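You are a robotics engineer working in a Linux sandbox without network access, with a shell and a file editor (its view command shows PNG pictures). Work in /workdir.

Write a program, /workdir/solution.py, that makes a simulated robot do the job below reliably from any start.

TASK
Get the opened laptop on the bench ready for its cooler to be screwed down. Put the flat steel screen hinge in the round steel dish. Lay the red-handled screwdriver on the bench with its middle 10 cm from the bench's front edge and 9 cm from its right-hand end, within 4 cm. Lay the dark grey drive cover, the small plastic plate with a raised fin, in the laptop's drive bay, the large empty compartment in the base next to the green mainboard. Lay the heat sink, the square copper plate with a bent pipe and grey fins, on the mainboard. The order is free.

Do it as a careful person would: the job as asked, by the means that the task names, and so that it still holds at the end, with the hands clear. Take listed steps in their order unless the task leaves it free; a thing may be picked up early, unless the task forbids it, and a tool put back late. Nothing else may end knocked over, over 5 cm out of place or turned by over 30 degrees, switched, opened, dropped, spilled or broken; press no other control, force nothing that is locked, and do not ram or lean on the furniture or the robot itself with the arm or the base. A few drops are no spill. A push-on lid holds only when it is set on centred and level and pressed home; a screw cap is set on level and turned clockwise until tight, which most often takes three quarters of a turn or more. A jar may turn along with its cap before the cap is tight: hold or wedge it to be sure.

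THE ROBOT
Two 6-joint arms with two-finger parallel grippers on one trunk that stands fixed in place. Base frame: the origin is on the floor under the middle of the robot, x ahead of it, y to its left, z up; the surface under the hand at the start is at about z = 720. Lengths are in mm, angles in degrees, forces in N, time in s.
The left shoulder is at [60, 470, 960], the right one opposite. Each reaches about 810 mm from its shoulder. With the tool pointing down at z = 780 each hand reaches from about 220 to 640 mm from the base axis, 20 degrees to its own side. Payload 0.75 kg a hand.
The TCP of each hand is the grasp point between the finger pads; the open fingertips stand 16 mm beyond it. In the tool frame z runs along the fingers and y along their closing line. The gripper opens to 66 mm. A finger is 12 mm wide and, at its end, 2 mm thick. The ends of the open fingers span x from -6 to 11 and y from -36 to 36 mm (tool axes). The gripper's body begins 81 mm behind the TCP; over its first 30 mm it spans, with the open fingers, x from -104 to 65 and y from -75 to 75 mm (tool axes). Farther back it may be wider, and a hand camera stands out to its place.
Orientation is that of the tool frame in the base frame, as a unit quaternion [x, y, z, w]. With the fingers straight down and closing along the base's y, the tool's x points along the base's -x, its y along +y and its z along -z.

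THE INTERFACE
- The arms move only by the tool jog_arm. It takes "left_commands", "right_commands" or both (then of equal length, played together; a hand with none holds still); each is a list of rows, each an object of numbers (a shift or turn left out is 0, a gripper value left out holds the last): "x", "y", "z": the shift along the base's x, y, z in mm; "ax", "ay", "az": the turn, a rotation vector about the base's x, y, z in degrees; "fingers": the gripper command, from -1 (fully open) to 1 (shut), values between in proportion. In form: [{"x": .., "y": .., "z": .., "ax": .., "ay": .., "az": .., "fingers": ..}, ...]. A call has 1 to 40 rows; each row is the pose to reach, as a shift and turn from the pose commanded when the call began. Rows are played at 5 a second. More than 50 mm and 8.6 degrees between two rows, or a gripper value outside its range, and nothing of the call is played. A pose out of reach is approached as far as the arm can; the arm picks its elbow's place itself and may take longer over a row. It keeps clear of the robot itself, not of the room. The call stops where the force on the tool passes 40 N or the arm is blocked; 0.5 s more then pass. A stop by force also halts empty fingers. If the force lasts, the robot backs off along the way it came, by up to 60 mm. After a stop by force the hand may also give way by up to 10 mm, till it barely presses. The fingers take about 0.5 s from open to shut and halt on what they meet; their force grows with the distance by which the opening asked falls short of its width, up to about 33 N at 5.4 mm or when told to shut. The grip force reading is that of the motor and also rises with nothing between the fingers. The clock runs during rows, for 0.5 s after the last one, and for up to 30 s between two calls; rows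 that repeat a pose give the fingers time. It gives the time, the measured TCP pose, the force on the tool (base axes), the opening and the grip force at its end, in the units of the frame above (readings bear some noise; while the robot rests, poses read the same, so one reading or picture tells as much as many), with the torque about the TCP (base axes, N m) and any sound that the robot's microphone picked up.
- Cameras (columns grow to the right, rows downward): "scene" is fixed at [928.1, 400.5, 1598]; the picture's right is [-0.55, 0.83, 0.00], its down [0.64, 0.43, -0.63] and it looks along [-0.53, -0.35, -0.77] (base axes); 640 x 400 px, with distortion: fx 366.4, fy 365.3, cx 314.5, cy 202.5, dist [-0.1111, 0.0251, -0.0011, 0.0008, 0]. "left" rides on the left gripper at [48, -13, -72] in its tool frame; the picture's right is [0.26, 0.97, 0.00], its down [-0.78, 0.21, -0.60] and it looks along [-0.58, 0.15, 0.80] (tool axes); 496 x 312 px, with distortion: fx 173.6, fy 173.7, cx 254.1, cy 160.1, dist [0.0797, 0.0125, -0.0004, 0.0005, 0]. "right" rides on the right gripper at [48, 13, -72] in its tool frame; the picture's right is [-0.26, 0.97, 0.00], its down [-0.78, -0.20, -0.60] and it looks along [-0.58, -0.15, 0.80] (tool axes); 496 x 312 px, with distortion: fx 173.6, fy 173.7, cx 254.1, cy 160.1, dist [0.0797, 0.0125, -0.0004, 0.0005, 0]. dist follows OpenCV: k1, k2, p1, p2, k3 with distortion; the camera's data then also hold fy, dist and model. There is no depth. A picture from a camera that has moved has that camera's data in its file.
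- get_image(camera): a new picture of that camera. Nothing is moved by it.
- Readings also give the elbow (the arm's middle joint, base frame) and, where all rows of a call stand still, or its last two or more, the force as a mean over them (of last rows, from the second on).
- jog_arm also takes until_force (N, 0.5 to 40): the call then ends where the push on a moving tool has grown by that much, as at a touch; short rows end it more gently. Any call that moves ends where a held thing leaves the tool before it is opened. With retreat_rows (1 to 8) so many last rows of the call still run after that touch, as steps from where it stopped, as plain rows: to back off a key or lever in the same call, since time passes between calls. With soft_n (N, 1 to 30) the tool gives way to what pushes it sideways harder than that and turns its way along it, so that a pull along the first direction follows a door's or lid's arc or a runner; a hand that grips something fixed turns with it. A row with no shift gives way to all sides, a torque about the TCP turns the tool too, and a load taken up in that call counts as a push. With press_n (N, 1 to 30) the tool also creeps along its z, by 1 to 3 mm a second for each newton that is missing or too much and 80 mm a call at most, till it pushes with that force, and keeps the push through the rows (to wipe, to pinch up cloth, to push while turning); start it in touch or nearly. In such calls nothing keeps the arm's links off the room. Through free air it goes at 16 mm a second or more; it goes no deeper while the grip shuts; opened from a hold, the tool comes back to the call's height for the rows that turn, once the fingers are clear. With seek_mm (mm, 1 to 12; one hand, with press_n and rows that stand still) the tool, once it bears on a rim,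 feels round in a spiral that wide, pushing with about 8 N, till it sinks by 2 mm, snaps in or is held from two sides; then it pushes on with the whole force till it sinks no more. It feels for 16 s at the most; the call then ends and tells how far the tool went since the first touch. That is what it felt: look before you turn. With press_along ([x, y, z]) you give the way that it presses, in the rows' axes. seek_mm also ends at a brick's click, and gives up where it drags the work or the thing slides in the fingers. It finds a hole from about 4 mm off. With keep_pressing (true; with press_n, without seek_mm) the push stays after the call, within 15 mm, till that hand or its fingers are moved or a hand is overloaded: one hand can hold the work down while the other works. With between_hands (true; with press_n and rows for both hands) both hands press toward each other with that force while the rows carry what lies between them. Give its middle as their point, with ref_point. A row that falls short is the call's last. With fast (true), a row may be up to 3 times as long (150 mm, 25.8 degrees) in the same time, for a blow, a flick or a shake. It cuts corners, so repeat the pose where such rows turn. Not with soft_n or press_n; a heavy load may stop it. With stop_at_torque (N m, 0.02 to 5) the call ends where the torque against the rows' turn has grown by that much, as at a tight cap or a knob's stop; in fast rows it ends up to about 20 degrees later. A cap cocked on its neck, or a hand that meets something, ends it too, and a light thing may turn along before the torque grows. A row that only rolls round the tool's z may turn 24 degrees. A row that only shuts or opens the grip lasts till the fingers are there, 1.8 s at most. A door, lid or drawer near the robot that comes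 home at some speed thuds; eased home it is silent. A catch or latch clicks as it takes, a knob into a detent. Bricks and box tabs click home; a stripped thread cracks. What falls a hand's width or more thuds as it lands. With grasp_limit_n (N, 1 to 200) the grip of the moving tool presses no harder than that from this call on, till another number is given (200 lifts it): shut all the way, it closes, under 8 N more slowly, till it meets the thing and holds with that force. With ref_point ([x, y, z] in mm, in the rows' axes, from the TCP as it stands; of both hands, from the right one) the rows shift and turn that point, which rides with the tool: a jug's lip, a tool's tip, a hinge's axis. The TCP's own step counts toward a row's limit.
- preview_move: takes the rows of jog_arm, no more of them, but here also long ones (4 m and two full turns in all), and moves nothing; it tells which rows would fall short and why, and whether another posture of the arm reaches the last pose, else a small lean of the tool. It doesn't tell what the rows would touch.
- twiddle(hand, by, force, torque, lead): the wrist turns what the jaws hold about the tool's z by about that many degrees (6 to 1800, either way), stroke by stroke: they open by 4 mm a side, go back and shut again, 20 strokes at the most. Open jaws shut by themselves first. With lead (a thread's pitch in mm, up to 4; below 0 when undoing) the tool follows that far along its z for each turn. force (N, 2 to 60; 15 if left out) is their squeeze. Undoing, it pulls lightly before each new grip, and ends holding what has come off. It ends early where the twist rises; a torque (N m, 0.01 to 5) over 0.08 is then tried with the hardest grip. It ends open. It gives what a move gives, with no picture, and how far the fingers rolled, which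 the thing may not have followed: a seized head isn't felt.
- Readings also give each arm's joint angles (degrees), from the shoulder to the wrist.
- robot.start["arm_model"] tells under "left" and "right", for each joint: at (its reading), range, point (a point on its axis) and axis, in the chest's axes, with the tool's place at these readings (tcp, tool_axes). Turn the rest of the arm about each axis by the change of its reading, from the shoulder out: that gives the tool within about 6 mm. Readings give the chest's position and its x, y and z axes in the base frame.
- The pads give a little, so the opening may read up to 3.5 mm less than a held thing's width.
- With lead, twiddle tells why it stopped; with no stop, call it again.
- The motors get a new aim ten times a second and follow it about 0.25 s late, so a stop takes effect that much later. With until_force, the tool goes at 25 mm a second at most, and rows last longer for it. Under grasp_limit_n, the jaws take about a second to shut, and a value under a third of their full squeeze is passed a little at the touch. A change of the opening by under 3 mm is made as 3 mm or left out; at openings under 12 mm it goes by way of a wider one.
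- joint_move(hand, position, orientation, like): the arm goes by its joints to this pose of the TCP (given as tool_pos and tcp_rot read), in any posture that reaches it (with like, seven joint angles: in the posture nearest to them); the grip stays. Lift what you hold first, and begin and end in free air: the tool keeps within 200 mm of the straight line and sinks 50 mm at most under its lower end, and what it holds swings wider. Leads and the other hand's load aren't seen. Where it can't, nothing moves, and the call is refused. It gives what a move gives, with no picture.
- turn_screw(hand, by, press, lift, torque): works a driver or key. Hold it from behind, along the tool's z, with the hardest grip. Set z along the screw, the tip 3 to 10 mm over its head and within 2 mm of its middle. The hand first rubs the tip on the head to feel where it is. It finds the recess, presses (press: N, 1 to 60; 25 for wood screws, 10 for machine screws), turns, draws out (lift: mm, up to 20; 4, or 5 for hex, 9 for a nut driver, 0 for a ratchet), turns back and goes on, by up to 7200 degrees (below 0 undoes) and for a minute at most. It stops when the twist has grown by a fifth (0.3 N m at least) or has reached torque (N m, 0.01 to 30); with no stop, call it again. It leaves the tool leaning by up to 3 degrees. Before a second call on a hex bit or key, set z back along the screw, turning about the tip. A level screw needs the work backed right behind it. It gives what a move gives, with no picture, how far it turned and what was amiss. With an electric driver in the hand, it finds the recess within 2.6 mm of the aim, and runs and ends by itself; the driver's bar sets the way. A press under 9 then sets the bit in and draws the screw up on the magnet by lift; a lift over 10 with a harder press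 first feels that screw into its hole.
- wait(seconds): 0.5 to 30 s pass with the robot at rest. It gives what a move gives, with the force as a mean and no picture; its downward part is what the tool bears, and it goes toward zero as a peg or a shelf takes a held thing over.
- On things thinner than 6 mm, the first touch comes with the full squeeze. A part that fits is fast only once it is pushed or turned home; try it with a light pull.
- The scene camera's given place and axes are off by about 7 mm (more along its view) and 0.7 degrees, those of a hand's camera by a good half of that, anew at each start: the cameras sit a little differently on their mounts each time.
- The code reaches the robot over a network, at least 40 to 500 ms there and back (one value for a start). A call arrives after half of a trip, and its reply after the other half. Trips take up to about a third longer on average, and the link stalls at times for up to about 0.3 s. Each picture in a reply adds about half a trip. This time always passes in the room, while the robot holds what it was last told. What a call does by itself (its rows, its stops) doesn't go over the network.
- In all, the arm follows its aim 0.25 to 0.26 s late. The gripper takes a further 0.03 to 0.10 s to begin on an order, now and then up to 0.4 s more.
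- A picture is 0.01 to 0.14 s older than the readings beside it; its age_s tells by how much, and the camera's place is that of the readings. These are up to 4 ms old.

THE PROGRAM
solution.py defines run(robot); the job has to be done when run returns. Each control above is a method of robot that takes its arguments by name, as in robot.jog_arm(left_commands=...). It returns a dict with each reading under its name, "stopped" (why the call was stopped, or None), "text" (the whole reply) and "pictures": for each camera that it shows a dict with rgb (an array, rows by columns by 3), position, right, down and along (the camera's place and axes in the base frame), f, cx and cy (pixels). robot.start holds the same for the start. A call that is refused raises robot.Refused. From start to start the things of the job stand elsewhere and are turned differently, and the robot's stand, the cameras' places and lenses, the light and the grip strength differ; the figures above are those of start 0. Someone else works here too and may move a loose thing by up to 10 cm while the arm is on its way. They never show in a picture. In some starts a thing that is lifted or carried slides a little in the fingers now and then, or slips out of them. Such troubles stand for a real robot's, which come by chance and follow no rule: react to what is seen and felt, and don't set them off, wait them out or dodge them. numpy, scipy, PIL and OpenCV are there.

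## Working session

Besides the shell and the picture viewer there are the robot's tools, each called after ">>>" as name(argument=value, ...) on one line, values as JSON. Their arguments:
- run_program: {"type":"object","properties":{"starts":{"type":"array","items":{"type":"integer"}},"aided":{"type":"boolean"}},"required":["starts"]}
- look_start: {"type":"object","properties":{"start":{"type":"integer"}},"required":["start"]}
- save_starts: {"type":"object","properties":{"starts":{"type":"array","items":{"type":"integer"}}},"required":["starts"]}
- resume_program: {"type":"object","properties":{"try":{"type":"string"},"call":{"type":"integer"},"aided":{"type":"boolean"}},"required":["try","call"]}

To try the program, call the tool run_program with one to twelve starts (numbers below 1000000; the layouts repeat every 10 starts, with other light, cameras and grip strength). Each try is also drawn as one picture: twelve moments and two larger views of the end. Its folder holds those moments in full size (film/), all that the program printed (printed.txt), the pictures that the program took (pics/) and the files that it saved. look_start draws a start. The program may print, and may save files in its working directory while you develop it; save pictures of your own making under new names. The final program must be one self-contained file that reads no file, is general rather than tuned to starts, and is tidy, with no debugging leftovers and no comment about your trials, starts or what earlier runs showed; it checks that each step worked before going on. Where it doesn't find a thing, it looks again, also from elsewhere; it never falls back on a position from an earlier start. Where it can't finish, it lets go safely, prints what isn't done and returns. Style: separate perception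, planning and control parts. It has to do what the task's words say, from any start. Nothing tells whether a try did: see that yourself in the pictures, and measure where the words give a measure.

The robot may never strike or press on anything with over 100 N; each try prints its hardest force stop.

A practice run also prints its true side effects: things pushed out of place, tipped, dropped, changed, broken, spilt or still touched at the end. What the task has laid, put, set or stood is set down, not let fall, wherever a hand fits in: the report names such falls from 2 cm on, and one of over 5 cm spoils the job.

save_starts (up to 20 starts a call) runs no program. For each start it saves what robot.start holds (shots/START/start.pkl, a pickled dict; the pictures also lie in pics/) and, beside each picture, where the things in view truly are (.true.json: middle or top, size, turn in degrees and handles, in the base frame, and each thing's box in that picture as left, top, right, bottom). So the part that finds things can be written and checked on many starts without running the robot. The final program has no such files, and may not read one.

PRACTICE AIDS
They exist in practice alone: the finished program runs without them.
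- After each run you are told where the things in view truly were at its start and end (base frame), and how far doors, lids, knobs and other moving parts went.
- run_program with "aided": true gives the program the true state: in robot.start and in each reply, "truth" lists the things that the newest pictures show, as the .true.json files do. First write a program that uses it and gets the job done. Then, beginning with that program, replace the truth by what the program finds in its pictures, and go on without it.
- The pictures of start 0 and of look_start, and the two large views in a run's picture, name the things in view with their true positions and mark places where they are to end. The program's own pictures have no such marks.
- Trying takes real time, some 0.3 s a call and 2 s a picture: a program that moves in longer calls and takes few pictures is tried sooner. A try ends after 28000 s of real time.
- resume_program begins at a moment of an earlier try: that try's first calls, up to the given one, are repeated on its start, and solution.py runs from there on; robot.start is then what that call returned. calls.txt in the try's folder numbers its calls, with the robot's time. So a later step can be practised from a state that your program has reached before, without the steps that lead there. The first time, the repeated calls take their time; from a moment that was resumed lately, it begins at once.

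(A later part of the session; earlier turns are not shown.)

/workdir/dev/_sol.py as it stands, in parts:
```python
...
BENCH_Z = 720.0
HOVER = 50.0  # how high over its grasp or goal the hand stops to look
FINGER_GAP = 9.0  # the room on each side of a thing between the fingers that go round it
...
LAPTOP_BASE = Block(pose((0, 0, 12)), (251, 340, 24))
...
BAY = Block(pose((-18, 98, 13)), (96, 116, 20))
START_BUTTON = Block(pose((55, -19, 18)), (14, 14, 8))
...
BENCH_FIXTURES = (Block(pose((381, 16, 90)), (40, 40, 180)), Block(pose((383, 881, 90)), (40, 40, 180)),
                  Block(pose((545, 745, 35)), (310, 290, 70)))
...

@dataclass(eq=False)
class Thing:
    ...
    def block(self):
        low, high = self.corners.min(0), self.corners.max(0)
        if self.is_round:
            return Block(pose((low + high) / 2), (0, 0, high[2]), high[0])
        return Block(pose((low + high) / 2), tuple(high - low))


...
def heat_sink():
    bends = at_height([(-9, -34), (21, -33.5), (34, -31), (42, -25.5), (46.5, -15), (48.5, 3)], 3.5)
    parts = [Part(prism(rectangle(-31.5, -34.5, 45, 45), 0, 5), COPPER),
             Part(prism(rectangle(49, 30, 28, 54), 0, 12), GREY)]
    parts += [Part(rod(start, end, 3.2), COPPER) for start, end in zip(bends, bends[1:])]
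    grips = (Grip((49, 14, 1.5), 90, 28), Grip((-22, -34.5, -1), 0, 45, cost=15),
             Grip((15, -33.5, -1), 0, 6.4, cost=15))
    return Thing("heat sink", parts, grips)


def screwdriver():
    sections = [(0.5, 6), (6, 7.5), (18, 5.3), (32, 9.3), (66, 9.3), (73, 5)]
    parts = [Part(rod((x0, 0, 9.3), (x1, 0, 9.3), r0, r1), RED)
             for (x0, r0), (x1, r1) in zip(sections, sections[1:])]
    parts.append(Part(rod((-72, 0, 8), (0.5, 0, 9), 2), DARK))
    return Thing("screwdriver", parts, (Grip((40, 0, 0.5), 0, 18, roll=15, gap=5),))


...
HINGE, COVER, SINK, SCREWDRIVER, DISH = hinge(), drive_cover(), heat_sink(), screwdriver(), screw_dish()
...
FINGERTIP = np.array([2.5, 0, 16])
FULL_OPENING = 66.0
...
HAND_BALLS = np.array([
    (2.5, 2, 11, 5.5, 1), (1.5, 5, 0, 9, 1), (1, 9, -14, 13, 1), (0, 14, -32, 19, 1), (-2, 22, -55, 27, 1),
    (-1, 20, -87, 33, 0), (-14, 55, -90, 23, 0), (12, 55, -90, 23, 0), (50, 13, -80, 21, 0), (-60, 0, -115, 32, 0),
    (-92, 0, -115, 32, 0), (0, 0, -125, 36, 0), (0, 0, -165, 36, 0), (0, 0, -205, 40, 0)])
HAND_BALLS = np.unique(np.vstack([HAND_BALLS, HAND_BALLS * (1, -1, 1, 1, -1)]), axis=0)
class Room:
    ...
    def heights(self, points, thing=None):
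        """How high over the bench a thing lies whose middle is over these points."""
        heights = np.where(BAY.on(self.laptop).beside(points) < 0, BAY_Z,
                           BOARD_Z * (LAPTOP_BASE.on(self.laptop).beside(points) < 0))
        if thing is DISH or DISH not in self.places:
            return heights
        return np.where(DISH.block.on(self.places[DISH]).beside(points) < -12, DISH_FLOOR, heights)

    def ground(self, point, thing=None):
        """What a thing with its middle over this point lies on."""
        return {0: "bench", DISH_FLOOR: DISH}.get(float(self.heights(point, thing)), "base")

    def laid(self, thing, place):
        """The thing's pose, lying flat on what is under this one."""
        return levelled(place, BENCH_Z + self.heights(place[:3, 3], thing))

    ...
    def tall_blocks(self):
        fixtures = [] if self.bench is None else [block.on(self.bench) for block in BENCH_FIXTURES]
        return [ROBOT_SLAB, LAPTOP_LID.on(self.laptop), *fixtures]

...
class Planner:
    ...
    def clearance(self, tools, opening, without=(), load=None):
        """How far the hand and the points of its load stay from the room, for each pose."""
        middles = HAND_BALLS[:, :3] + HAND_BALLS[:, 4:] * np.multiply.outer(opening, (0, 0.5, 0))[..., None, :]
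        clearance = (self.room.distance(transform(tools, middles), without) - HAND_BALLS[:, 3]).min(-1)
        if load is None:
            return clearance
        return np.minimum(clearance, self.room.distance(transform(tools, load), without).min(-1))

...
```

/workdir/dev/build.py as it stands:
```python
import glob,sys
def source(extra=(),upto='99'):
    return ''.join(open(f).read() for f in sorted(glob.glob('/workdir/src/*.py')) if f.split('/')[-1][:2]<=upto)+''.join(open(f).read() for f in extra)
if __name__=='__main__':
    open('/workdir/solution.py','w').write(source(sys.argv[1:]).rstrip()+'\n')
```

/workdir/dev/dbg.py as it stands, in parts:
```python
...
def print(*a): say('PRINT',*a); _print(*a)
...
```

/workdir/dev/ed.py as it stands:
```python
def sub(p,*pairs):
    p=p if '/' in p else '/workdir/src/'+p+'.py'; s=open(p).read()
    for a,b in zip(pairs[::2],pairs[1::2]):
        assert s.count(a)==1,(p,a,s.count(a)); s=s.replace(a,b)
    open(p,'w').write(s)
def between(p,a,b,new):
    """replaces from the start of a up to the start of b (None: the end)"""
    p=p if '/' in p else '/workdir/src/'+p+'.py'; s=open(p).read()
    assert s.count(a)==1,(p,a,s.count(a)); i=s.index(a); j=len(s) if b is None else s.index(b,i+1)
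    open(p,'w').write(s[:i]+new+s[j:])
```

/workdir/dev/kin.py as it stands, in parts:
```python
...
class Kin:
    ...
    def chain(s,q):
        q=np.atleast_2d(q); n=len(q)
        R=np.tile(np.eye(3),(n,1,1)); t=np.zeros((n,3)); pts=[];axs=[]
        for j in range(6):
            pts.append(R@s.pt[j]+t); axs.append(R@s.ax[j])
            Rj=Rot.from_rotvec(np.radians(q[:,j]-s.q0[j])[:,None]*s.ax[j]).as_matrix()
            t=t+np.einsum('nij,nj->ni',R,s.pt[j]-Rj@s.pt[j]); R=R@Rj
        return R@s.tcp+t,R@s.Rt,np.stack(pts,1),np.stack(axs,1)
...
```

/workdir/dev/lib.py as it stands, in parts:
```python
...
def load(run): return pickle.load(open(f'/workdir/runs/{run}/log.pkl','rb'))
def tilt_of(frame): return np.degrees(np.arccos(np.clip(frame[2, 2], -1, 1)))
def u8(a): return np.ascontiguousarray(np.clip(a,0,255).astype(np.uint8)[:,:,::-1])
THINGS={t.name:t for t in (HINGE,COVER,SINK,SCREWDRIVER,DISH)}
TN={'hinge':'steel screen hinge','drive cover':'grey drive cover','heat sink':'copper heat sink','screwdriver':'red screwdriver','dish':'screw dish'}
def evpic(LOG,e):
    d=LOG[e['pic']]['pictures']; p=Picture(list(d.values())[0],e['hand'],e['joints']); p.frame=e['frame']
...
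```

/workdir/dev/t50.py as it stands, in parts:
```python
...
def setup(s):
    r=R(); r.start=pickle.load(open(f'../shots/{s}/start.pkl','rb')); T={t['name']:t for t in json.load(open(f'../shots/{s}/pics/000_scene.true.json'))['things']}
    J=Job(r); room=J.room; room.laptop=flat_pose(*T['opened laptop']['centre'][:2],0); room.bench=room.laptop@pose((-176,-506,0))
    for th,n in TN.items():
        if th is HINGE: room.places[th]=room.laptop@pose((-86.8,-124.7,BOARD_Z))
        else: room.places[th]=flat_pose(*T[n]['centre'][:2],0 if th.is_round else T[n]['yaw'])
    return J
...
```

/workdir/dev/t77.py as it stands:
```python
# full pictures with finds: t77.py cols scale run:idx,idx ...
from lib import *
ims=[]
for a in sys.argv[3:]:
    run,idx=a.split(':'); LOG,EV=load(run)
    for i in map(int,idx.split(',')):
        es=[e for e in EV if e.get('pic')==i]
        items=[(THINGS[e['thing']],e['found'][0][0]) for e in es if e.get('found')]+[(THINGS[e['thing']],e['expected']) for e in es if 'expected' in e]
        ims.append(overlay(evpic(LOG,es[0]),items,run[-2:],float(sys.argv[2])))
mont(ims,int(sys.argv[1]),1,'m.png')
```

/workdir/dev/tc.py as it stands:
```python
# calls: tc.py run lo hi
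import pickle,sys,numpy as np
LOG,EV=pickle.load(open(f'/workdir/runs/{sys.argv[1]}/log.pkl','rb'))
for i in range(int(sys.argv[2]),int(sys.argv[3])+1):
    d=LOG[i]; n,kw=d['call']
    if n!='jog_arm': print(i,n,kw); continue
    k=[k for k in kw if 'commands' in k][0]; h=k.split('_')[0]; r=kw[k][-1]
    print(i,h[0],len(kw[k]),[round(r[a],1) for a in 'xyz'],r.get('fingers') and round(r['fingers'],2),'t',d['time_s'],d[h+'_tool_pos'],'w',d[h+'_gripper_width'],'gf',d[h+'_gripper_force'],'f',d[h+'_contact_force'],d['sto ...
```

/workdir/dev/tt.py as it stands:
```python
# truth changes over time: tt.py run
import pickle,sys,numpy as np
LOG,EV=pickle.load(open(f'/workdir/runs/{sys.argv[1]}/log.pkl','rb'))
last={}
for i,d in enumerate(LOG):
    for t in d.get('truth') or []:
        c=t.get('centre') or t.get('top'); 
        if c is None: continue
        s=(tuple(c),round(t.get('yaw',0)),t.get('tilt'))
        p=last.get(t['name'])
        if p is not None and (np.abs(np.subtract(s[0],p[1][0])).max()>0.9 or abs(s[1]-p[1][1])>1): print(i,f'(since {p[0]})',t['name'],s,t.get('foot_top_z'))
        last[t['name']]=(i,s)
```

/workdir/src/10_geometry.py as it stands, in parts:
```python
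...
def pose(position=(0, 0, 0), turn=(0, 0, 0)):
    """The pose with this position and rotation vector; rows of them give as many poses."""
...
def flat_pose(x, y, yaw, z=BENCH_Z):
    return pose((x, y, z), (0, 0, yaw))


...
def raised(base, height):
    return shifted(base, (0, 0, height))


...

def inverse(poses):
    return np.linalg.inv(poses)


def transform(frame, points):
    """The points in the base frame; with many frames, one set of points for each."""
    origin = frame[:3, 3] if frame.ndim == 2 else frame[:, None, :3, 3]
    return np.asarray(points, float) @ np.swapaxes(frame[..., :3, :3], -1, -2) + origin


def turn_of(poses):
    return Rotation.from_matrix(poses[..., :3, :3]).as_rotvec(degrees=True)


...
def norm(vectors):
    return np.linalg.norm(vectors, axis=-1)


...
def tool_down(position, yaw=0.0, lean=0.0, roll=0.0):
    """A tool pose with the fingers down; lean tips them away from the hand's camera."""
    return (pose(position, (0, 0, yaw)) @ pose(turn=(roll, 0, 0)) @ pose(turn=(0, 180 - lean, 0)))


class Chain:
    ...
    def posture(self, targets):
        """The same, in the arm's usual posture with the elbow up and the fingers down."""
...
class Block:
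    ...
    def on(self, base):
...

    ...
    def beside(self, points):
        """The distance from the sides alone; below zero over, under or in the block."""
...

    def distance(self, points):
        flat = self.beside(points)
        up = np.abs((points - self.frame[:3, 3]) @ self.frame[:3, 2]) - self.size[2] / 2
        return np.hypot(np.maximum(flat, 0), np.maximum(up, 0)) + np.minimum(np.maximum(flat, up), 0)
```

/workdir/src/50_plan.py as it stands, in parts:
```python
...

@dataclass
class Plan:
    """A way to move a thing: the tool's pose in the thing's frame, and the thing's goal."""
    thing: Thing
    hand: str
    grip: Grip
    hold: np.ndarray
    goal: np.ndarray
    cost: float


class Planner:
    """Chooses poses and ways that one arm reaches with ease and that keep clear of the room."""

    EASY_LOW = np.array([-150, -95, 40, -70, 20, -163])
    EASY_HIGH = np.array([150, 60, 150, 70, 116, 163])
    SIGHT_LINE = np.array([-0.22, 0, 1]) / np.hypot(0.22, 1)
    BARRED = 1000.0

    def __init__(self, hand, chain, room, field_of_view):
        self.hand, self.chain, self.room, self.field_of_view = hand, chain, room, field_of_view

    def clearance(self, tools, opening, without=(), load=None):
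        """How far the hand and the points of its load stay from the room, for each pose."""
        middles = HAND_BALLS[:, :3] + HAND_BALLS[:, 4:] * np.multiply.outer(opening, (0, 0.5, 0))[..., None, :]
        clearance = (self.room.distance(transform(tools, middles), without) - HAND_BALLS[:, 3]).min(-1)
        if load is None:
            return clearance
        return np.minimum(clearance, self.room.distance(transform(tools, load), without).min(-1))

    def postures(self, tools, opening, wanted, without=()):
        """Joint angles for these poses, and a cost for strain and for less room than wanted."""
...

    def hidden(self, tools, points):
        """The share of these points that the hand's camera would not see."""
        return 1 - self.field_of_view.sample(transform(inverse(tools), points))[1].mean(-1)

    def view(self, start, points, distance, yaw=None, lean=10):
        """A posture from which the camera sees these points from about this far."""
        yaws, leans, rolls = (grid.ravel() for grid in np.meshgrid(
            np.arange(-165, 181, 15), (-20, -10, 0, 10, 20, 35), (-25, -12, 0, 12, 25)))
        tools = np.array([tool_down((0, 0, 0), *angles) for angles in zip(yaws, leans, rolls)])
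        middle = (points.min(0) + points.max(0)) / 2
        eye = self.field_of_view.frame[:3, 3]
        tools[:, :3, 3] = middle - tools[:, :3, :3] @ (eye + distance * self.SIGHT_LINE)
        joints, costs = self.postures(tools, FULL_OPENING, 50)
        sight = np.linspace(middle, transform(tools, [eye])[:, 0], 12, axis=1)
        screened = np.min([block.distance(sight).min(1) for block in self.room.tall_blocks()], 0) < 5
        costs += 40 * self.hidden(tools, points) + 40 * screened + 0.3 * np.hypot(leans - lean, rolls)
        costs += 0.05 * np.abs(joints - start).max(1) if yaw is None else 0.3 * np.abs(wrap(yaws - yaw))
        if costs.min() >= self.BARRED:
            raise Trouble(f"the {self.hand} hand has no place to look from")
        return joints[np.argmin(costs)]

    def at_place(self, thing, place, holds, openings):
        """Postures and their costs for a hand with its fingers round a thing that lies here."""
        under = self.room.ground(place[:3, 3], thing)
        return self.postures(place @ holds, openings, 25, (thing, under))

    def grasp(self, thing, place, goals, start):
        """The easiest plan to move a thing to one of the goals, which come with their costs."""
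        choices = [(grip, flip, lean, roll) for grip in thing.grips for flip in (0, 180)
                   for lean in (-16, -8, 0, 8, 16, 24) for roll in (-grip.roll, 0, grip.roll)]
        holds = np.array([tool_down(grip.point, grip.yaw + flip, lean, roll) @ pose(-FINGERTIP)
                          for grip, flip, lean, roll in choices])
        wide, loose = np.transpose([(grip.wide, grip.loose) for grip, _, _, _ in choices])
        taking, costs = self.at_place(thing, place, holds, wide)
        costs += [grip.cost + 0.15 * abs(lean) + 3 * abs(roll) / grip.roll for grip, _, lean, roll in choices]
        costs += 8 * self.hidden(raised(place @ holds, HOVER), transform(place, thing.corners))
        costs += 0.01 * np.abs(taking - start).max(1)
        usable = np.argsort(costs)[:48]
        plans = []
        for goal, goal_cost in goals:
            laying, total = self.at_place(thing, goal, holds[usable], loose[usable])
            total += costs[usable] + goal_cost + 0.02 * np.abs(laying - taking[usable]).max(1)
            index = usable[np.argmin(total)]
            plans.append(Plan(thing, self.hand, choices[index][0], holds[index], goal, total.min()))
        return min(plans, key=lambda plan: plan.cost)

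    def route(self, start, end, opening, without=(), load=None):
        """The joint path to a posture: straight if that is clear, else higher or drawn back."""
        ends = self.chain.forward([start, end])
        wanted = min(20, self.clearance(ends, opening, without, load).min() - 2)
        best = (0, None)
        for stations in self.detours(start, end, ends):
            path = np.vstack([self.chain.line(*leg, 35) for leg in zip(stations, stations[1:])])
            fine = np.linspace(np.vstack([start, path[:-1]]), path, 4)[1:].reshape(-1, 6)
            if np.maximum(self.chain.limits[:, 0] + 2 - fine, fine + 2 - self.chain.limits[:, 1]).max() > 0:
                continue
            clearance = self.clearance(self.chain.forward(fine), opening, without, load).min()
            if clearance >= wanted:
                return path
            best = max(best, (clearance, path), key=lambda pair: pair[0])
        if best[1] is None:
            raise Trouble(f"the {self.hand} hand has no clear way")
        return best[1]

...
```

View /workdir/runs/021_start105/film.png

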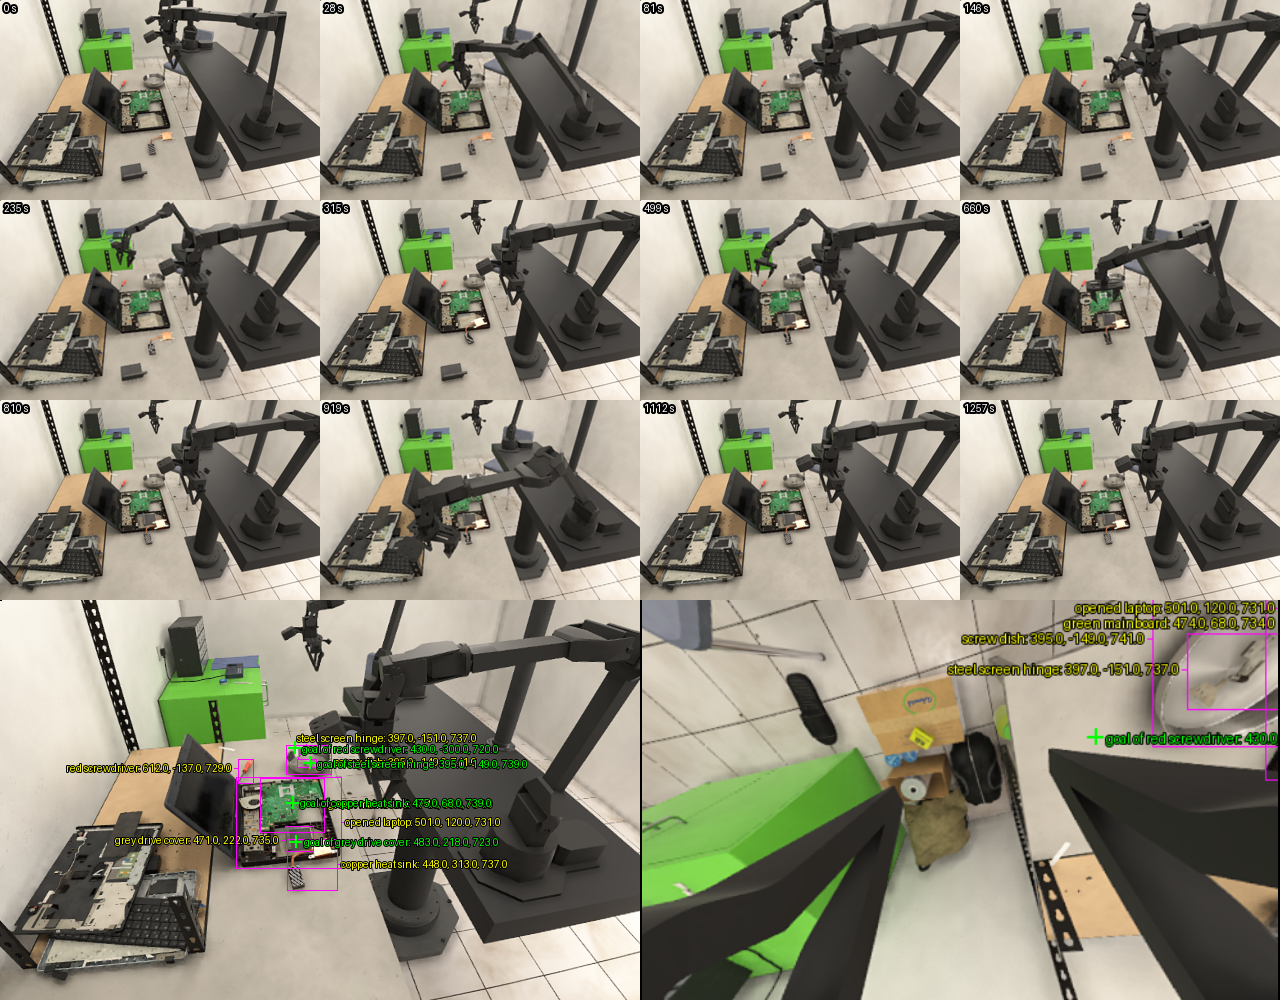

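```bash
cd /workdir/dev; for r in 100 107; do grep -B2 -A2 "PRINT.*left the tool" ../runs/021_start$r/dbg.txt | cut -c1-150; done; python3 tc.py 021_start105 153 158; grep -h "lowered" ../runs/021_start10[0267]/dbg.txt | awk '{print}' | cut -c1-80 | paste - - 
```

```text
[84] gone? False q0.75 s0.49 d0  T [ 402. -287.  741.] y136 t0 z720.0
[91] fingers 36 36.0
[92] PRINT hinge: the right hand stopped in row 1 (right hand): the held thing left the tool; the commanded pose is now the measured one
[94] find dish [ 401.  -284.2  720. ] y-0 t0 q0.62 s0.90 next q0.32 s0.67  T [ 402. -287.  741.] y136 t0 z720.0
[96] find hinge [ 403.5 -280.7  734.5] y-30 t0 q0.65 s1.00   T [ 406. -283.  737.] y-30 t0 z734.0
--
[152] fingers 0 15.4
[155] fingers 28 28.0
[156] PRINT screwdriver: the right hand stopped in row 4 (right hand): the held thing left the tool; the commanded pose is now the measured one
[158] find dish [ 400.6 -284.1  720. ] y-0 t0 q0.70 s0.90   T [ 402. -287.  741.] y136 t0 z720.0
[160] find screwdriver [ 362.5 -350.8  720. ] y-164 t0 q0.70 s0.83 next q0.47 s0.81  T [ 364. -352.  728.] y-165 t30 z715.0
[109] fingers 0 16.8
[112] fingers 36 36.0
[113] PRINT hinge: the right hand stopped in row 10 (right hand): the held thing left the tool; the commanded pose is now the measured one
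[115] find dish [ 486.2 -295.8  720. ] y0 t0 q0.69 s0.95   T [ 484. -298.  741.] y165 t0 z720.0
[117] find hinge [ 477.4 -274.   734.5] y-29 t0 q0.56 s1.00 next q0.70 s0.64  T [ 478. -276.  737.] y-20 t0 z734.0
--
[125] fingers 0 16.8
[127] fingers 36 36.0
[128] PRINT hinge: the right hand stopped in row 5 (right hand): the held thing left the tool; the commanded pose is now the measured one
[130] find dish [ 486.7 -295.4  720. ] y0 t0 q0.66 s0.94   T [ 484. -298.  741.] y165 t0 z720.0
[132] find hinge [ 481.1 -272.6  734.5] y-29 t0 q0.57 s1.00   T [ 481. -275.  737.] y-27 t0 z734.0
--
[140] fingers 0 16.8
[142] fingers 36 36.0
[143] PRINT hinge: the right hand stopped in row 5 (right hand): the held thing left the tool; the commanded pose is now the measured one
[145] find dish [ 486.3 -295.2  720. ] y0 t0 q0.65 s0.94   T [ 484. -298.  741.] y165 t0 z720.0
[147] find hinge [ 482.4 -274.6  734.5] y-28 t0 q0.67 s1.00   T [ 481. -277.  737.] y-28 t0 z734.0
--
[213] fingers 0 27.2
[216] fingers 46 45.6
[217] PRINT heat sink: the left hand stopped in row 1 (left hand): the held thing left the tool; the commanded pose is now the measured one
[219] find heat sink [398.  410.1 720. ] y-56 t0 q0.78 s1.00   T [402. 410. 725.] y-57 t0 z719.0
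[219] plan heat sink left w28 cost 6.7 lean 16 roll 0 goal [-22.6 -65.5  15.5] y48 t0
153 l 4 [-0.4, 2.1, -1.5] None t 290.6 [482.3, 390.7, 739.7] w 45.9 gf 0.1 f [-14.2, 1.1, 4.8]  
154 l 5 [-0.4, -2.1, 3.9] 1.0 t 292.2 [482.6, 390.2, 739.7] w 27.3 gf 33.1 f [-4.5, 1.4, 0.2]  
155 l 5 [3.7, -0.5, 59.0] None t 293.9 [478.6, 389.7, 783.4] w 27.3 gf 33.3 f [-0.7, 0.6, -9.7]  
156 l 16 [15.8, -294.6, 14.9] None t 296.4 [489.1, 269.1, 797.2] w 0.0 gf 23.7 f [-7.0, 2.6, -0.1] stopped in row 7 (left hand): the held thing left the tool; the commanded pose is now the measured one 
157 l 5 [0.0, 0.0, 0.0] -0.39 t 298.5 [489.9, 268.7, 797.3] w 45.9 gf 0.1 f [-0.1, 0.5, -0.3]  
158 l 5 [3.5, -1.5, 60.1] None t 300.1 [490.4, 268.1, 841.7] w 45.9 gf 0.1 f [0.4, -1.1, -9.6]  
[52] lowered open 22.7 miss [ 0.3 -0.2  1.6] f [2.0, 2.0, 5.5]	[65] lowered open 23.0 miss [-1.5 -0.8  1.9] f [0.8, 0.9, 5.6]
[80] lowered open 36.0 miss [-1.8  0.6  2.1] f [13.4, 15.7, -4.1]	[103] lowered open 36.0 miss [-3.5 -1.6 -1. ] f [10.6, 5.7, -6.1]
[113] lowered open 17.0 miss [ 0.5 -1.   1.9] f [-8.5, -4.4, 6.5]	[130] lowered open 35.4 miss [0.3 0.4 5.8] f [8.8, 4.2, 11.5]
[140] lowered open 16.5 miss [-2.2 -0.9  0.5] f [-11.1, 0.9, 4.1]	[151] lowered open 35.8 miss [0.6 0.7 5.1] f [-11.4, -6.4, 25.3]
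[167] lowered open 35.2 miss [-1.5  0.3  5. ] f [-9.5, -0.2, 16.9]	[177] lowered open 15.2 miss [1.6 0.7 1.7] f [4.3, -0.5, 4.6]
[187] lowered open 23.0 miss [ 0.2 -1.   2.1] f [15.1, 7.7, -4.7]	[207] lowered open 46.1 miss [-1.2 -0.   0.2] f [-12.3, 4.0, 5.4]
[216] lowered open 27.2 miss [ 0.9 -0.8  2.9] f [-1.4, 3.2, 10.2]	[229] lowered open 27.0 miss [0.8 0.  2.2] f [-5.0, -0.3, 5.6]
[238] lowered open 6.7 miss [ 1.2 -0.3  4.3] f [6.9, -3.9, 10.5]	[52] lowered open 36.0 miss [-1.4 -0.9  2.1] f [1.1, 2.9, 4.2]
[62] lowered open 17.0 miss [0.5 0.8 0.7] f [-4.4, -3.2, 5.7]	[79] lowered open 36.7 miss [0.6 1.2 3.8] f [0.1, 0.0, 11.5]
[90] lowered open 16.6 miss [-0.8  1.1  1.4] f [0.8, 0.9, 5.7]	[106] lowered open 46.1 miss [-1.7  0.8  0.7] f [-0.2, 0.9, 6.0]
[116] lowered open 27.4 miss [-0.6  1.4  1.5] f [-14.1, 19.3, 5.5]	[129] lowered open 26.9 miss [1.6 0.7 0.8] f [14.0, -3.0, -6.8]
[139] lowered open 4.8 miss [-0.3 -0.2  0.7] f [-4.6, 2.1, 6.0]	[52] lowered open 36.0 miss [-0.7 -0.9  1.3] f [-4.2, -4.0, 4.6]
[63] lowered open 23.1 miss [0.2 0.6 0.8] f [-9.4, -12.0, 3.8]	[78] lowered open 36.0 miss [-1.8 -0.9  1. ] f [-12.4, -7.5, 5.8]
[91] lowered open 15.0 miss [0.9 0.2 2.7] f [-1.7, -2.8, 15.9]	[107] lowered open 46.0 miss [-1.2  1.8  1.7] f [-7.5, 0.9, 4.5]
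[120] lowered open 27.3 miss [ 0.3 -0.3  1.5] f [9.5, -7.3, 11.3]	[52] lowered open 23.2 miss [-2.5 -2.4 -0.5] f [-9.5, -4.9, 3.1]
[66] lowered open 22.8 miss [-0.8 -0.9  0.6] f [3.3, 2.4, 5.7]	[81] lowered open 22.8 miss [-0.6 -1.1  0.5] f [-3.8, -1.2, 6.0]
[93] lowered open 22.4 miss [-0.9  0.   0.9] f [-4.6, -4.1, 4.1]	[108] lowered open 36.0 miss [-1.5 -1.5  0.9] f [-13.5, -15.7, 5.8]
[124] lowered open 36.0 miss [0.4 0.7 2. ] f [-3.1, -1.1, 5.2]	[139] lowered open 36.0 miss [-2.5  0.8 -0.2] f [-8.6, -4.6, 5.0]
[154] lowered open 36.0 miss [-3.  -3.2 -1.8] f [16.6, 8.1, -6.9]	[166] lowered open 23.2 miss [-0.1 -0.3  0.2] f [-7.2, -2.6, 3.7]
[184] lowered open 36.0 miss [1.7 0.3 6.9] f [-17.5, -7.1, 11.5]	[195] lowered open 15.2 miss [ 0.3 -0.1  1.3] f [-5.1, -0.5, 7.3]
[212] lowered open 46.0 miss [-0.8 -0.1  1.6] f [1.4, -0.5, 5.3]	[225] lowered open 45.6 miss [-0.8 -0.4  1.9] f [-7.4, 0.2, 4.4]
[236] lowered open 27.2 miss [-1.1  0.1 -0.4] f [13.4, -12.4, 4.4]	[249] lowered open 27.2 miss [-0.9 -0.9  1.1] f [-12.1, 2.2, 4.4]
[258] lowered open 5.2 miss [-0.8  0.2  1.5] f [-3.8, 3.0, 4.5]	
```

```bash
cd /workdir/dev; python3 t77.py 3 1 021_start105:160,162,166,171,174,176; grep "drive cover" ../runs/021_start106/dbg.txt | head -8 | cut -c1-150
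```

```text
[41] guess drive cover [592.9 479.5 720. ] y112 t0 q0.93 s1.00 next q0.82 s1.00  T [595. 478. 733.] y111 t0 z720.0
[126] find drive cover [594.3 477.9 720. ] y111 t0 q0.89 s0.98   T [595. 478. 733.] y111 t0 z720.0
[126] plan drive cover left w8.5 cost 10.3 lean -16 roll 0 goal [-24. 102.   3.] y90 t0
[128] find drive cover [627.3 528.1 720. ] y112 t0 q0.85 s0.86 next q0.65 s0.84  T [628. 528. 733.] y112 t0 z720.0
[130] find drive cover [646.  557.6 720. ] y111 t0 q0.86 s1.00 next q0.65 s1.00  T [648. 558. 733.] y111 t0 z720.0
[130] PRINT drive cover: no hand can move the drive cover
[132] find drive cover [646.2 558.3 720. ] y111 t0 q0.82 s1.00   T [648. 558. 733.] y111 t0 z720.0
[132] PRINT drive cover: no hand can move the drive cover
```

View /workdir/dev/m.png

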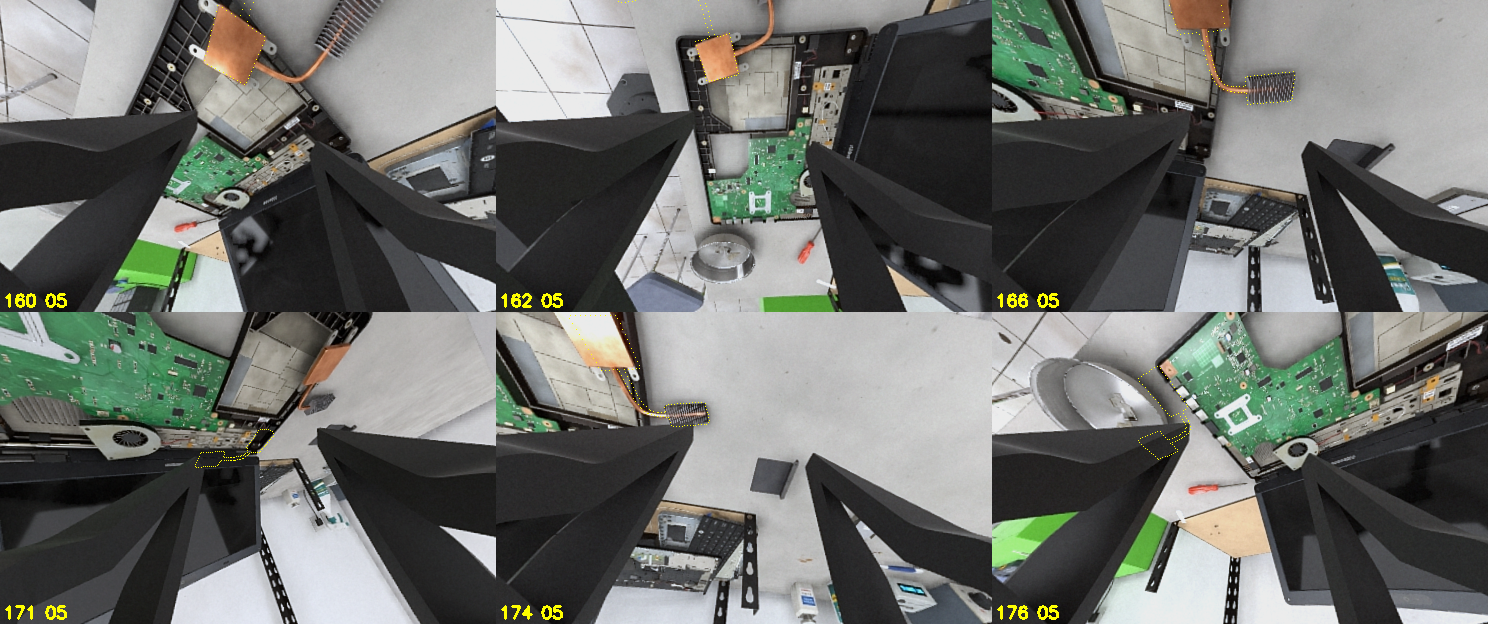

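```bash
cd /workdir/dev; cat > t55.py <<'E'
from t50 import *
J=setup(6); room=J.room; place=room.places[COVER]=room.laptop@flat_pose(147,438,111,0)
P=J.planners['left']
print([ (b.on(room.bench).frame[:3,3],b.size) for b in BENCH_FIXTURES], place[:3,3])
for grip in COVER.grips:
  for flip in (0,180):
    for lean in (-24,-16,0,16,24):
      for roll in (-15,0,15):
        t=place@tool_down(grip.point,grip.yaw+flip,lean,roll)@pose(-FINGERTIP)
        q,m=P.chain.posture(t); c=P.clearance(t[None],grip.wide,(COVER,))[0]
        if c>-8: print(grip.point[0],flip,lean,roll,q[0].round(),m[0].round(1),round(c))
print(P.chain.limits)
E
python3 t55.py; grep -n "screwdriver" ../runs/021_start100/dbg.txt | cut -c1-140;  python3 tt.py 021_start100 | grep screwd
```

```text
[(array([ 706., -370.,  810.]), (40, 40, 180)), (array([708., 495., 810.]), (40, 40, 180)), (array([870., 359., 755.]), (310, 290, 70))] [648. 558. 720.]
-3 0 -24 -15 [-17.  61.  56.  30.  51.  74.] 0.0 27
-3 0 -24 0 [-17.  73.  29.  24.  77.  89.] 5.3 27
-3 0 -24 15 [-17.  75.  25.  23.  92.  95.] 59.1 31
-3 0 -16 -15 [-14.  60.  56.  19.  49.  85.] 0.0 12
-3 0 -16 0 [-14.  91. -10.  16.  96.  99.] 7.6 12
-3 0 -16 15 [-15.  75.  24.  16.  93.  97.] 63.3 17
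-3 180 16 15 [-13.  60.  56.  18.  49. -95.] 0.0 -2
-3 180 24 -15 [-17.  75.  25.  23.  92. -85.] 59.8 2
-3 180 24 15 [ -16.   61.   56.   30.   51. -105.] 0.0 7
-33 0 -24 -15 [-14.  62.  54.  29.  50.  78.] 0.0 -2
-33 0 -24 0 [-14.  93. -10.  23.  94.  99.] 8.4 -3
-33 0 -24 15 [-15.  75.  25.  23.  91.  97.] 61.7 3
-33 180 24 15 [ -13.   61.   54.   29.   50. -101.] 0.0 -4
22 0 -24 -15 [-19.  61.  56.  31.  52.  72.] 0.0 52
22 0 -24 0 [-19.  82.  11.  24.  87.  90.] 6.9 51
22 0 -24 15 [-20.  75.  25.  22.  93.  93.] 58.0 54
22 0 -16 -15 [-16.  59.  57.  20.  49.  81.] 0.0 37
22 0 -16 0 [-17.  87.  -1.  16.  92.  95.] 3.6 37
22 0 -16 15 [-17.  75.  25.  15.  94.  95.] 61.1 40
22 0 0 -15 [-10.  59.  55.  -3.  51. 102.] 0.0 9
22 0 0 0 [-11.  80.  10.   0.  89. 100.] 21.6 9
22 0 0 15 [-12.  74.  24.   2.  96.  99.] 69.2 13
22 180 16 -15 [-17.  75.  24.  15.  94. -85.] 61.7 5
22 180 16 15 [-16.  59.  57.  19.  49. -98.] 0.0 7
22 180 24 -15 [-19.  75.  25.  22.  93. -87.] 58.6 25
22 180 24 0 [-19.  76.  23.  24.  81. -92.] 4.3 12
22 180 24 15 [ -19.   60.   56.   30.   52. -108.] 0.0 24
[[-175.  175.]
 [-104.   70.]
 [   2.  178.]
 [-175.  175.]
 [-105.  126.]
 [-175.  175.]]
6:[41] guess screwdriver [ 581.3 -195.   720. ] y-158 t0 q0.79 s1.00 next q0.49 s1.00  T [ 584. -197.  729.] y-157 t1 z719.0
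43:[123] find screwdriver [ 581.9 -193.7  720. ] y-157 t0 q0.73 s1.00   T [ 584. -197.  729.] y-157 t1 z719.0
44:[123] plan screwdriver right w18 cost 27.9 lean 0 roll 15 goal [ -86.5 -443.7    0. ] y-180 t0
45:[125] find screwdriver [ 582.5 -193.8  720. ] y-157 t0 q0.68 s1.00   T [ 584. -197.  729.] y-157 t1 z719.0
52:[146] find screwdriver [ 360.3 -379.8  720. ] y179 t0 q0.71 s1.00   T [ 362. -380.  728.] y179 t30 z715.0
53:[146] plan screwdriver right w18 cost 32.3 lean 0 roll 15 goal [ -86.5 -443.7    0. ] y-180 t0
54:[148] find screwdriver [ 360.1 -379.7  720. ] y180 t0 q0.63 s1.00 next q0.31 s0.86  T [ 362. -380.  728.] y179 t30 z715.0
58:[156] PRINT screwdriver: the right hand stopped in row 4 (right hand): the held thing left the tool; the commanded pose is now the measur
60:[160] find screwdriver [ 362.5 -350.8  720. ] y-164 t0 q0.70 s0.83 next q0.47 s0.81  T [ 364. -352.  728.] y-165 t30 z715.0
61:[160] plan screwdriver right w18 cost 34.4 lean 0 roll -15 goal [ -86.5 -443.7    0. ] y-180 t0
62:[163] find screwdriver [ 362.9 -352.1  720. ] y-165 t0 q0.67 s0.81   T [ 364. -352.  728.] y-165 t30 z715.0
76:[196] find screwdriver [ 364.3 -373.2  720. ] y179 t0 q0.76 s0.81   T [ 365. -376.  728.] y179 t30 z715.0
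96:[251] find screwdriver [ 363.7 -375.6  720. ] y179 t0 q0.69 s1.00   T [ 365. -376.  728.] y179 t30 z715.0
131 (since 130) red screwdriver ((585.0, -199.0, 729.0), -157, 2) [719.0, 740.0]
132 (since 131) red screwdriver ((584.0, -199.0, 772.0), -157, 3) [761.0, 784.0]
133 (since 132) red screwdriver ((362.0, -374.0, 789.0), -179, 2) [778.0, 799.0]
134 (since 133) red screwdriver ((362.0, -374.0, 788.0), -179, 2) [778.0, 799.0]
135 (since 134) red screwdriver ((362.0, -376.0, 750.0), -179, 2) [740.0, 760.0]
136 (since 135) red screwdriver ((363.0, -376.0, 746.0), -180, 2) [736.0, 756.0]
137 (since 136) red screwdriver ((366.0, -376.0, 742.0), 180, 2) [731.0, 753.0]
138 (since 137) red screwdriver ((365.0, -374.0, 737.0), -180, 2) [725.0, 748.0]
139 (since 138) red screwdriver ((364.0, -374.0, 734.0), -180, 2) [722.0, 745.0]
140 (since 139) red screwdriver ((362.0, -376.0, 730.0), -180, 2) [719.0, 741.0]
141 (since 140) red screwdriver ((362.0, -380.0, 728.0), 180, 24) [715.0, 741.0]
152 (since 151) red screwdriver ((363.0, -380.0, 729.0), -180, 12) [718.0, 741.0]
153 (since 152) red screwdriver ((363.0, -380.0, 777.0), 180, 13) [765.0, 789.0]
154 (since 153) red screwdriver ((364.0, -352.0, 728.0), -165, 30) [715.0, 741.0]
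168 (since 167) red screwdriver ((364.0, -355.0, 729.0), -165, 42) [715.0, 742.0]
169 (since 168) red screwdriver ((362.0, -352.0, 776.0), -165, 42) [761.0, 791.0]
170 (since 169) red screwdriver ((362.0, -374.0, 778.0), -179, 43) [763.0, 794.0]
172 (since 171) red screwdriver ((361.0, -376.0, 750.0), 180, 43) [735.0, 766.0]
173 (since 172) red screwdriver ((364.0, -374.0, 746.0), 180, 43) [731.0, 760.0]
174 (since 173) red screwdriver ((364.0, -375.0, 740.0), 180, 43) [726.0, 755.0]
175 (since 174) red screwdriver ((364.0, -377.0, 735.0), 179, 44) [720.0, 749.0]
176 (since 175) red screwdriver ((365.0, -374.0, 731.0), 180, 43) [717.0, 745.0]
178 (since 177) red screwdriver ((365.0, -377.0, 728.0), -180, 30) [715.0, 741.0]
179 (since 178) red screwdriver ((365.0, -376.0, 728.0), 179, 30) [715.0, 741.0]
```

```bash
cd /workdir/dev; python3 t77.py 3 1 021_start106:126,128,130,132,134,136
```

```text
(no output)
```

View /workdir/dev/m.png

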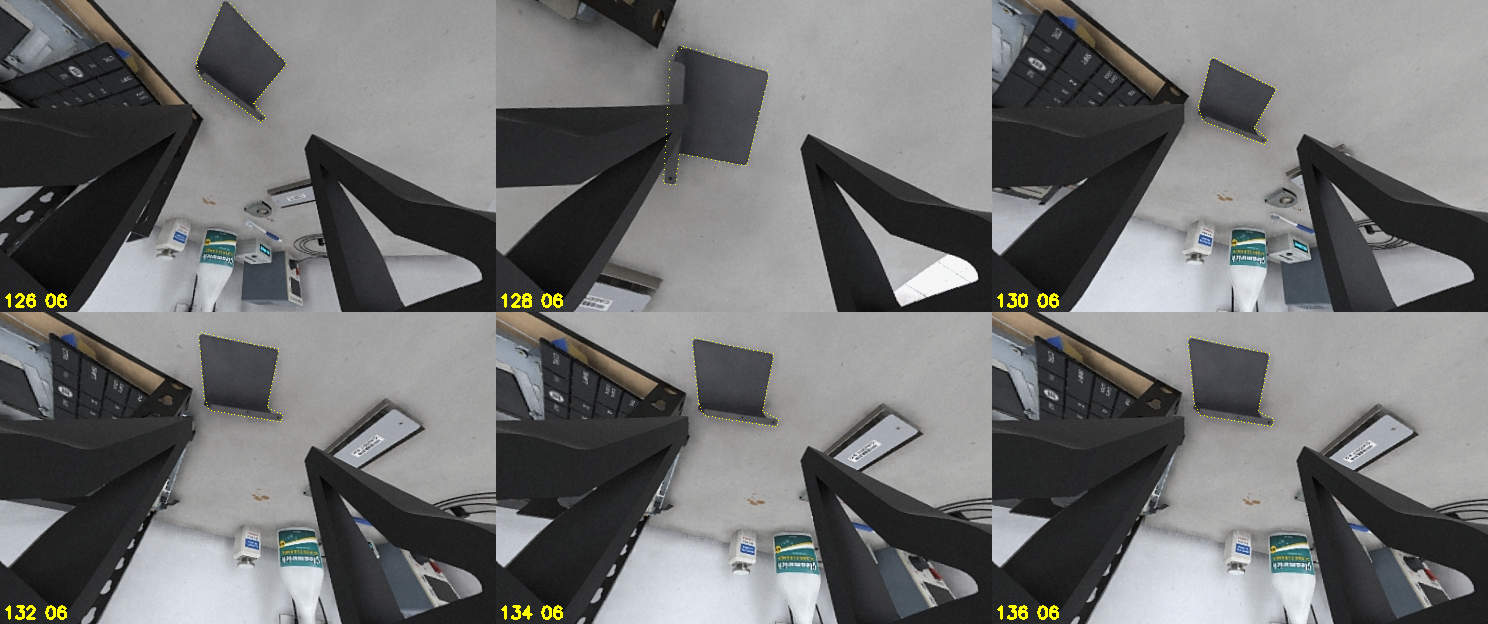

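```bash
cd /workdir/dev; python3 - <<'E'
from ed import *
sub('10_geometry','''    def distance(self, points):
        flat = self.beside(points)
''','''    def distance(self, points, hollow=False):
        """The distance from the block; if it is hollow, from its thin side walls."""
        flat = np.abs(self.beside(points)) if hollow else self.beside(points)
''','''def inverse(poses):''','''def tilt_of(frame):
    return np.degrees(np.arccos(np.clip(frame[2, 2], -1, 1)))


def inverse(poses):''')
sub('/workdir/dev/dbg.py',"def tilt_of(frame): return np.degrees(np.arccos(np.clip(frame[2, 2], -1, 1)))\n","")
sub('/workdir/dev/lib.py',"def tilt_of(frame): return np.degrees(np.arccos(np.clip(frame[2, 2], -1, 1)))\n","")
between('22_room','    def ground(','    def laid(','')
between('22_room','    def distance(',None,'''    def distance(self, points, without=None, hollow=False):
        """How far points are from all but one thing; if hollow, the dish and the base are walls."""
        solid = [thing.block.on(place) for thing, place in self.places.items() if thing not in (without, DISH)]
        solid += [START_BUTTON.on(self.laptop), *self.tall_blocks()]
        open_above = [LAPTOP_BASE.on(self.laptop), BAY.on(self.laptop)]
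        if DISH in self.places and without is not DISH:
            open_above.append(DISH.block.on(self.places[DISH]))
        return np.min([block.distance(points) for block in solid]
                      + [block.distance(points, hollow) for block in open_above], 0)


''')
between('21_things','@dataclass\nclass Grip','@dataclass(eq=False)','''@dataclass
class Grip:
    """Where the fingertips go in a thing's frame, the tool's yaw, and the thing's width there.

    On letting go the fingers open by the gap on each side. What is not round turns to lie flat
    on the pads, so a roll of the tool is lost as they shut.
    """
    point: tuple
    yaw: float
    width: float
    gap: float = FINGER_GAP
    is_round: bool = False
    cost: float = 0.0

    @property
    def wide(self):
        return self.width + 2 * FINGER_GAP

    @property
    def loose(self):
        return self.width + 2 * self.gap

    def holds(self, flip, lean, roll):
        """The tool's poses in the thing's frame, before and after the fingers shut."""
        rise = self.wide / 2 * np.sin(np.radians(abs(roll)))
        tips = np.add(self.point, (0, 0, rise))
        return [tool_down(tips, self.yaw + flip, lean, angle) @ pose(-FINGERTIP)
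                for angle in (roll, roll * self.is_round)]


''')
sub('21_things',"Grip((40, 0, 0.5), 0, 18, roll=15, gap=5)","Grip((40, 0, 0.5), 0, 18, gap=5, is_round=True)",
"Grip((15, -33.5, -1), 0, 6.4, cost=15)","Grip((15, -33.5, -1), 0, 6.4, is_round=True, cost=15)")
between('50_plan','@dataclass\nclass Plan','class Planner','''@dataclass
class Plan:
    """A way to move a thing: the tool's poses in its frame as it is taken and held, and its goal."""
    thing: Thing
    hand: str
    grip: Grip
    reach: np.ndarray
    hold: np.ndarray
    goal: np.ndarray
    cost: float


''')
between('50_plan','    def clearance(','    def hidden(','''    def clearance(self, tools, opening, thing=None, load=None, hollow=False):
        """How far the hand, and the points of the thing that it holds, stay from all else."""
        middles = HAND_BALLS[:, :3] + HAND_BALLS[:, 4:] * np.multiply.outer(opening, (0, 0.5, 0))[..., None, :]
        clearance = (self.room.distance(transform(tools, middles), thing, hollow) - HAND_BALLS[:, 3]).min(-1)
        if load is None:
            return clearance
        return np.minimum(clearance, self.room.distance(transform(tools, load), thing).min(-1))

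    def postures(self, tools, clearance, wanted):
        """Joint angles for these poses, and a cost for strain and for less clearance than wanted."""
        joints, misses = self.chain.posture(tools)
        strain = np.maximum(self.EASY_LOW - joints, joints - self.EASY_HIGH).max(1).clip(0)
        barred = (misses > 1) | (strain > 8) | (clearance < 0)
        return joints, 2 * strain + 25 * (1 - clearance / wanted).clip(0) ** 2 + self.BARRED * barred

''')
sub('50_plan',"self.postures(tools, FULL_OPENING, 50)","self.postures(tools, self.clearance(tools, FULL_OPENING), 50)")
between('50_plan','    def at_place(','    def route(','''    def at_place(self, thing, place, holds, openings):
        """Postures and their costs for a hand with its fingers round a thing that lies here.

        The fingers may come close to low walls, which only guide them, but not to anything tall.
        """
        tools = place @ holds
        low = self.clearance(tools, openings, thing, hollow=True) + 6
        tall = self.clearance(tools, openings, thing, tall=True)
        joints, costs = self.postures(tools, np.minimum(low, tall), 25)
        tips = transform(tools, FINGERTIP + np.multiply.outer(openings, [(0, -0.5, 0), (0, 0.5, 0)]))
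        sunk = (BENCH_Z + self.room.heights(tips, thing) - tips[..., 2]).max(1)
        return joints, costs + 3 * (sunk - 2).clip(0)

    def grasp(self, thing, place, goals, start, failed):
        """The easiest plan to move a thing to one of the goals, unlike the plans that failed."""
        choices = [(grip, flip, lean, roll) for grip in thing.grips for flip in (0, 180)
                   for lean in (-26, -16, -8, 0, 8, 16, 26) for roll in (-24, -14, -5, 0, 5, 14, 24)]
        reaches, holds = np.swapaxes([grip.holds(*angles) for grip, *angles in choices], 0, 1)
        wide, loose = np.transpose([(grip.wide, grip.loose) for grip, _, _, _ in choices])
        taking, costs = self.at_place(thing, place, reaches, wide)
        costs += [grip.cost + (lean / 9) ** 2 + (roll / (8 if grip.is_round else 3.5)) ** 2
                  for grip, _, lean, roll in choices]
        costs += 8 * self.hidden(raised(place @ reaches, HOVER), transform(place, thing.corners))
        costs += 0.01 * np.abs(taking - start).max(1)
        for plan in failed:
            changes = inverse(plan.reach) @ reaches
            costs += 15 * (1 - norm(turn_of(changes)) / 40 - norm(changes[:, :3, 3]) / 40).clip(0)
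        usable = np.argsort(costs)[:60]
        plans = []
        for goal, goal_cost in goals:
            laying, total = self.at_place(thing, goal, holds[usable], loose[usable])
            total += costs[usable] + goal_cost + 0.02 * np.abs(laying - taking[usable]).max(1)
            best = usable[np.argmin(total)]
            plans.append(Plan(thing, self.hand, choices[best][0], reaches[best], holds[best], goal, total.min()))
        return min(plans, key=lambda plan: plan.cost)

''')
E
sed -n '/def route/,$p' ../src/50_plan.py | head -22
```

```text
    def route(self, start, end, opening, without=(), load=None):
        """The joint path to a posture: straight if that is clear, else higher or drawn back."""
        ends = self.chain.forward([start, end])
        wanted = min(20, self.clearance(ends, opening, without, load).min() - 2)
        best = (0, None)
        for stations in self.detours(start, end, ends):
            path = np.vstack([self.chain.line(*leg, 35) for leg in zip(stations, stations[1:])])
            fine = np.linspace(np.vstack([start, path[:-1]]), path, 4)[1:].reshape(-1, 6)
            if np.maximum(self.chain.limits[:, 0] + 2 - fine, fine + 2 - self.chain.limits[:, 1]).max() > 0:
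                continue
            clearance = self.clearance(self.chain.forward(fine), opening, without, load).min()
            if clearance >= wanted:
                return path
            best = max(best, (clearance, path), key=lambda pair: pair[0])
        if best[1] is None:
            raise Trouble(f"the {self.hand} hand has no clear way")
        return best[1]

    def detours(self, start, end, ends):
        """Lists of postures from the start to the end, the shortest first."""
        yield [start, end]
        front = self.room.laptop[0, 3]
```

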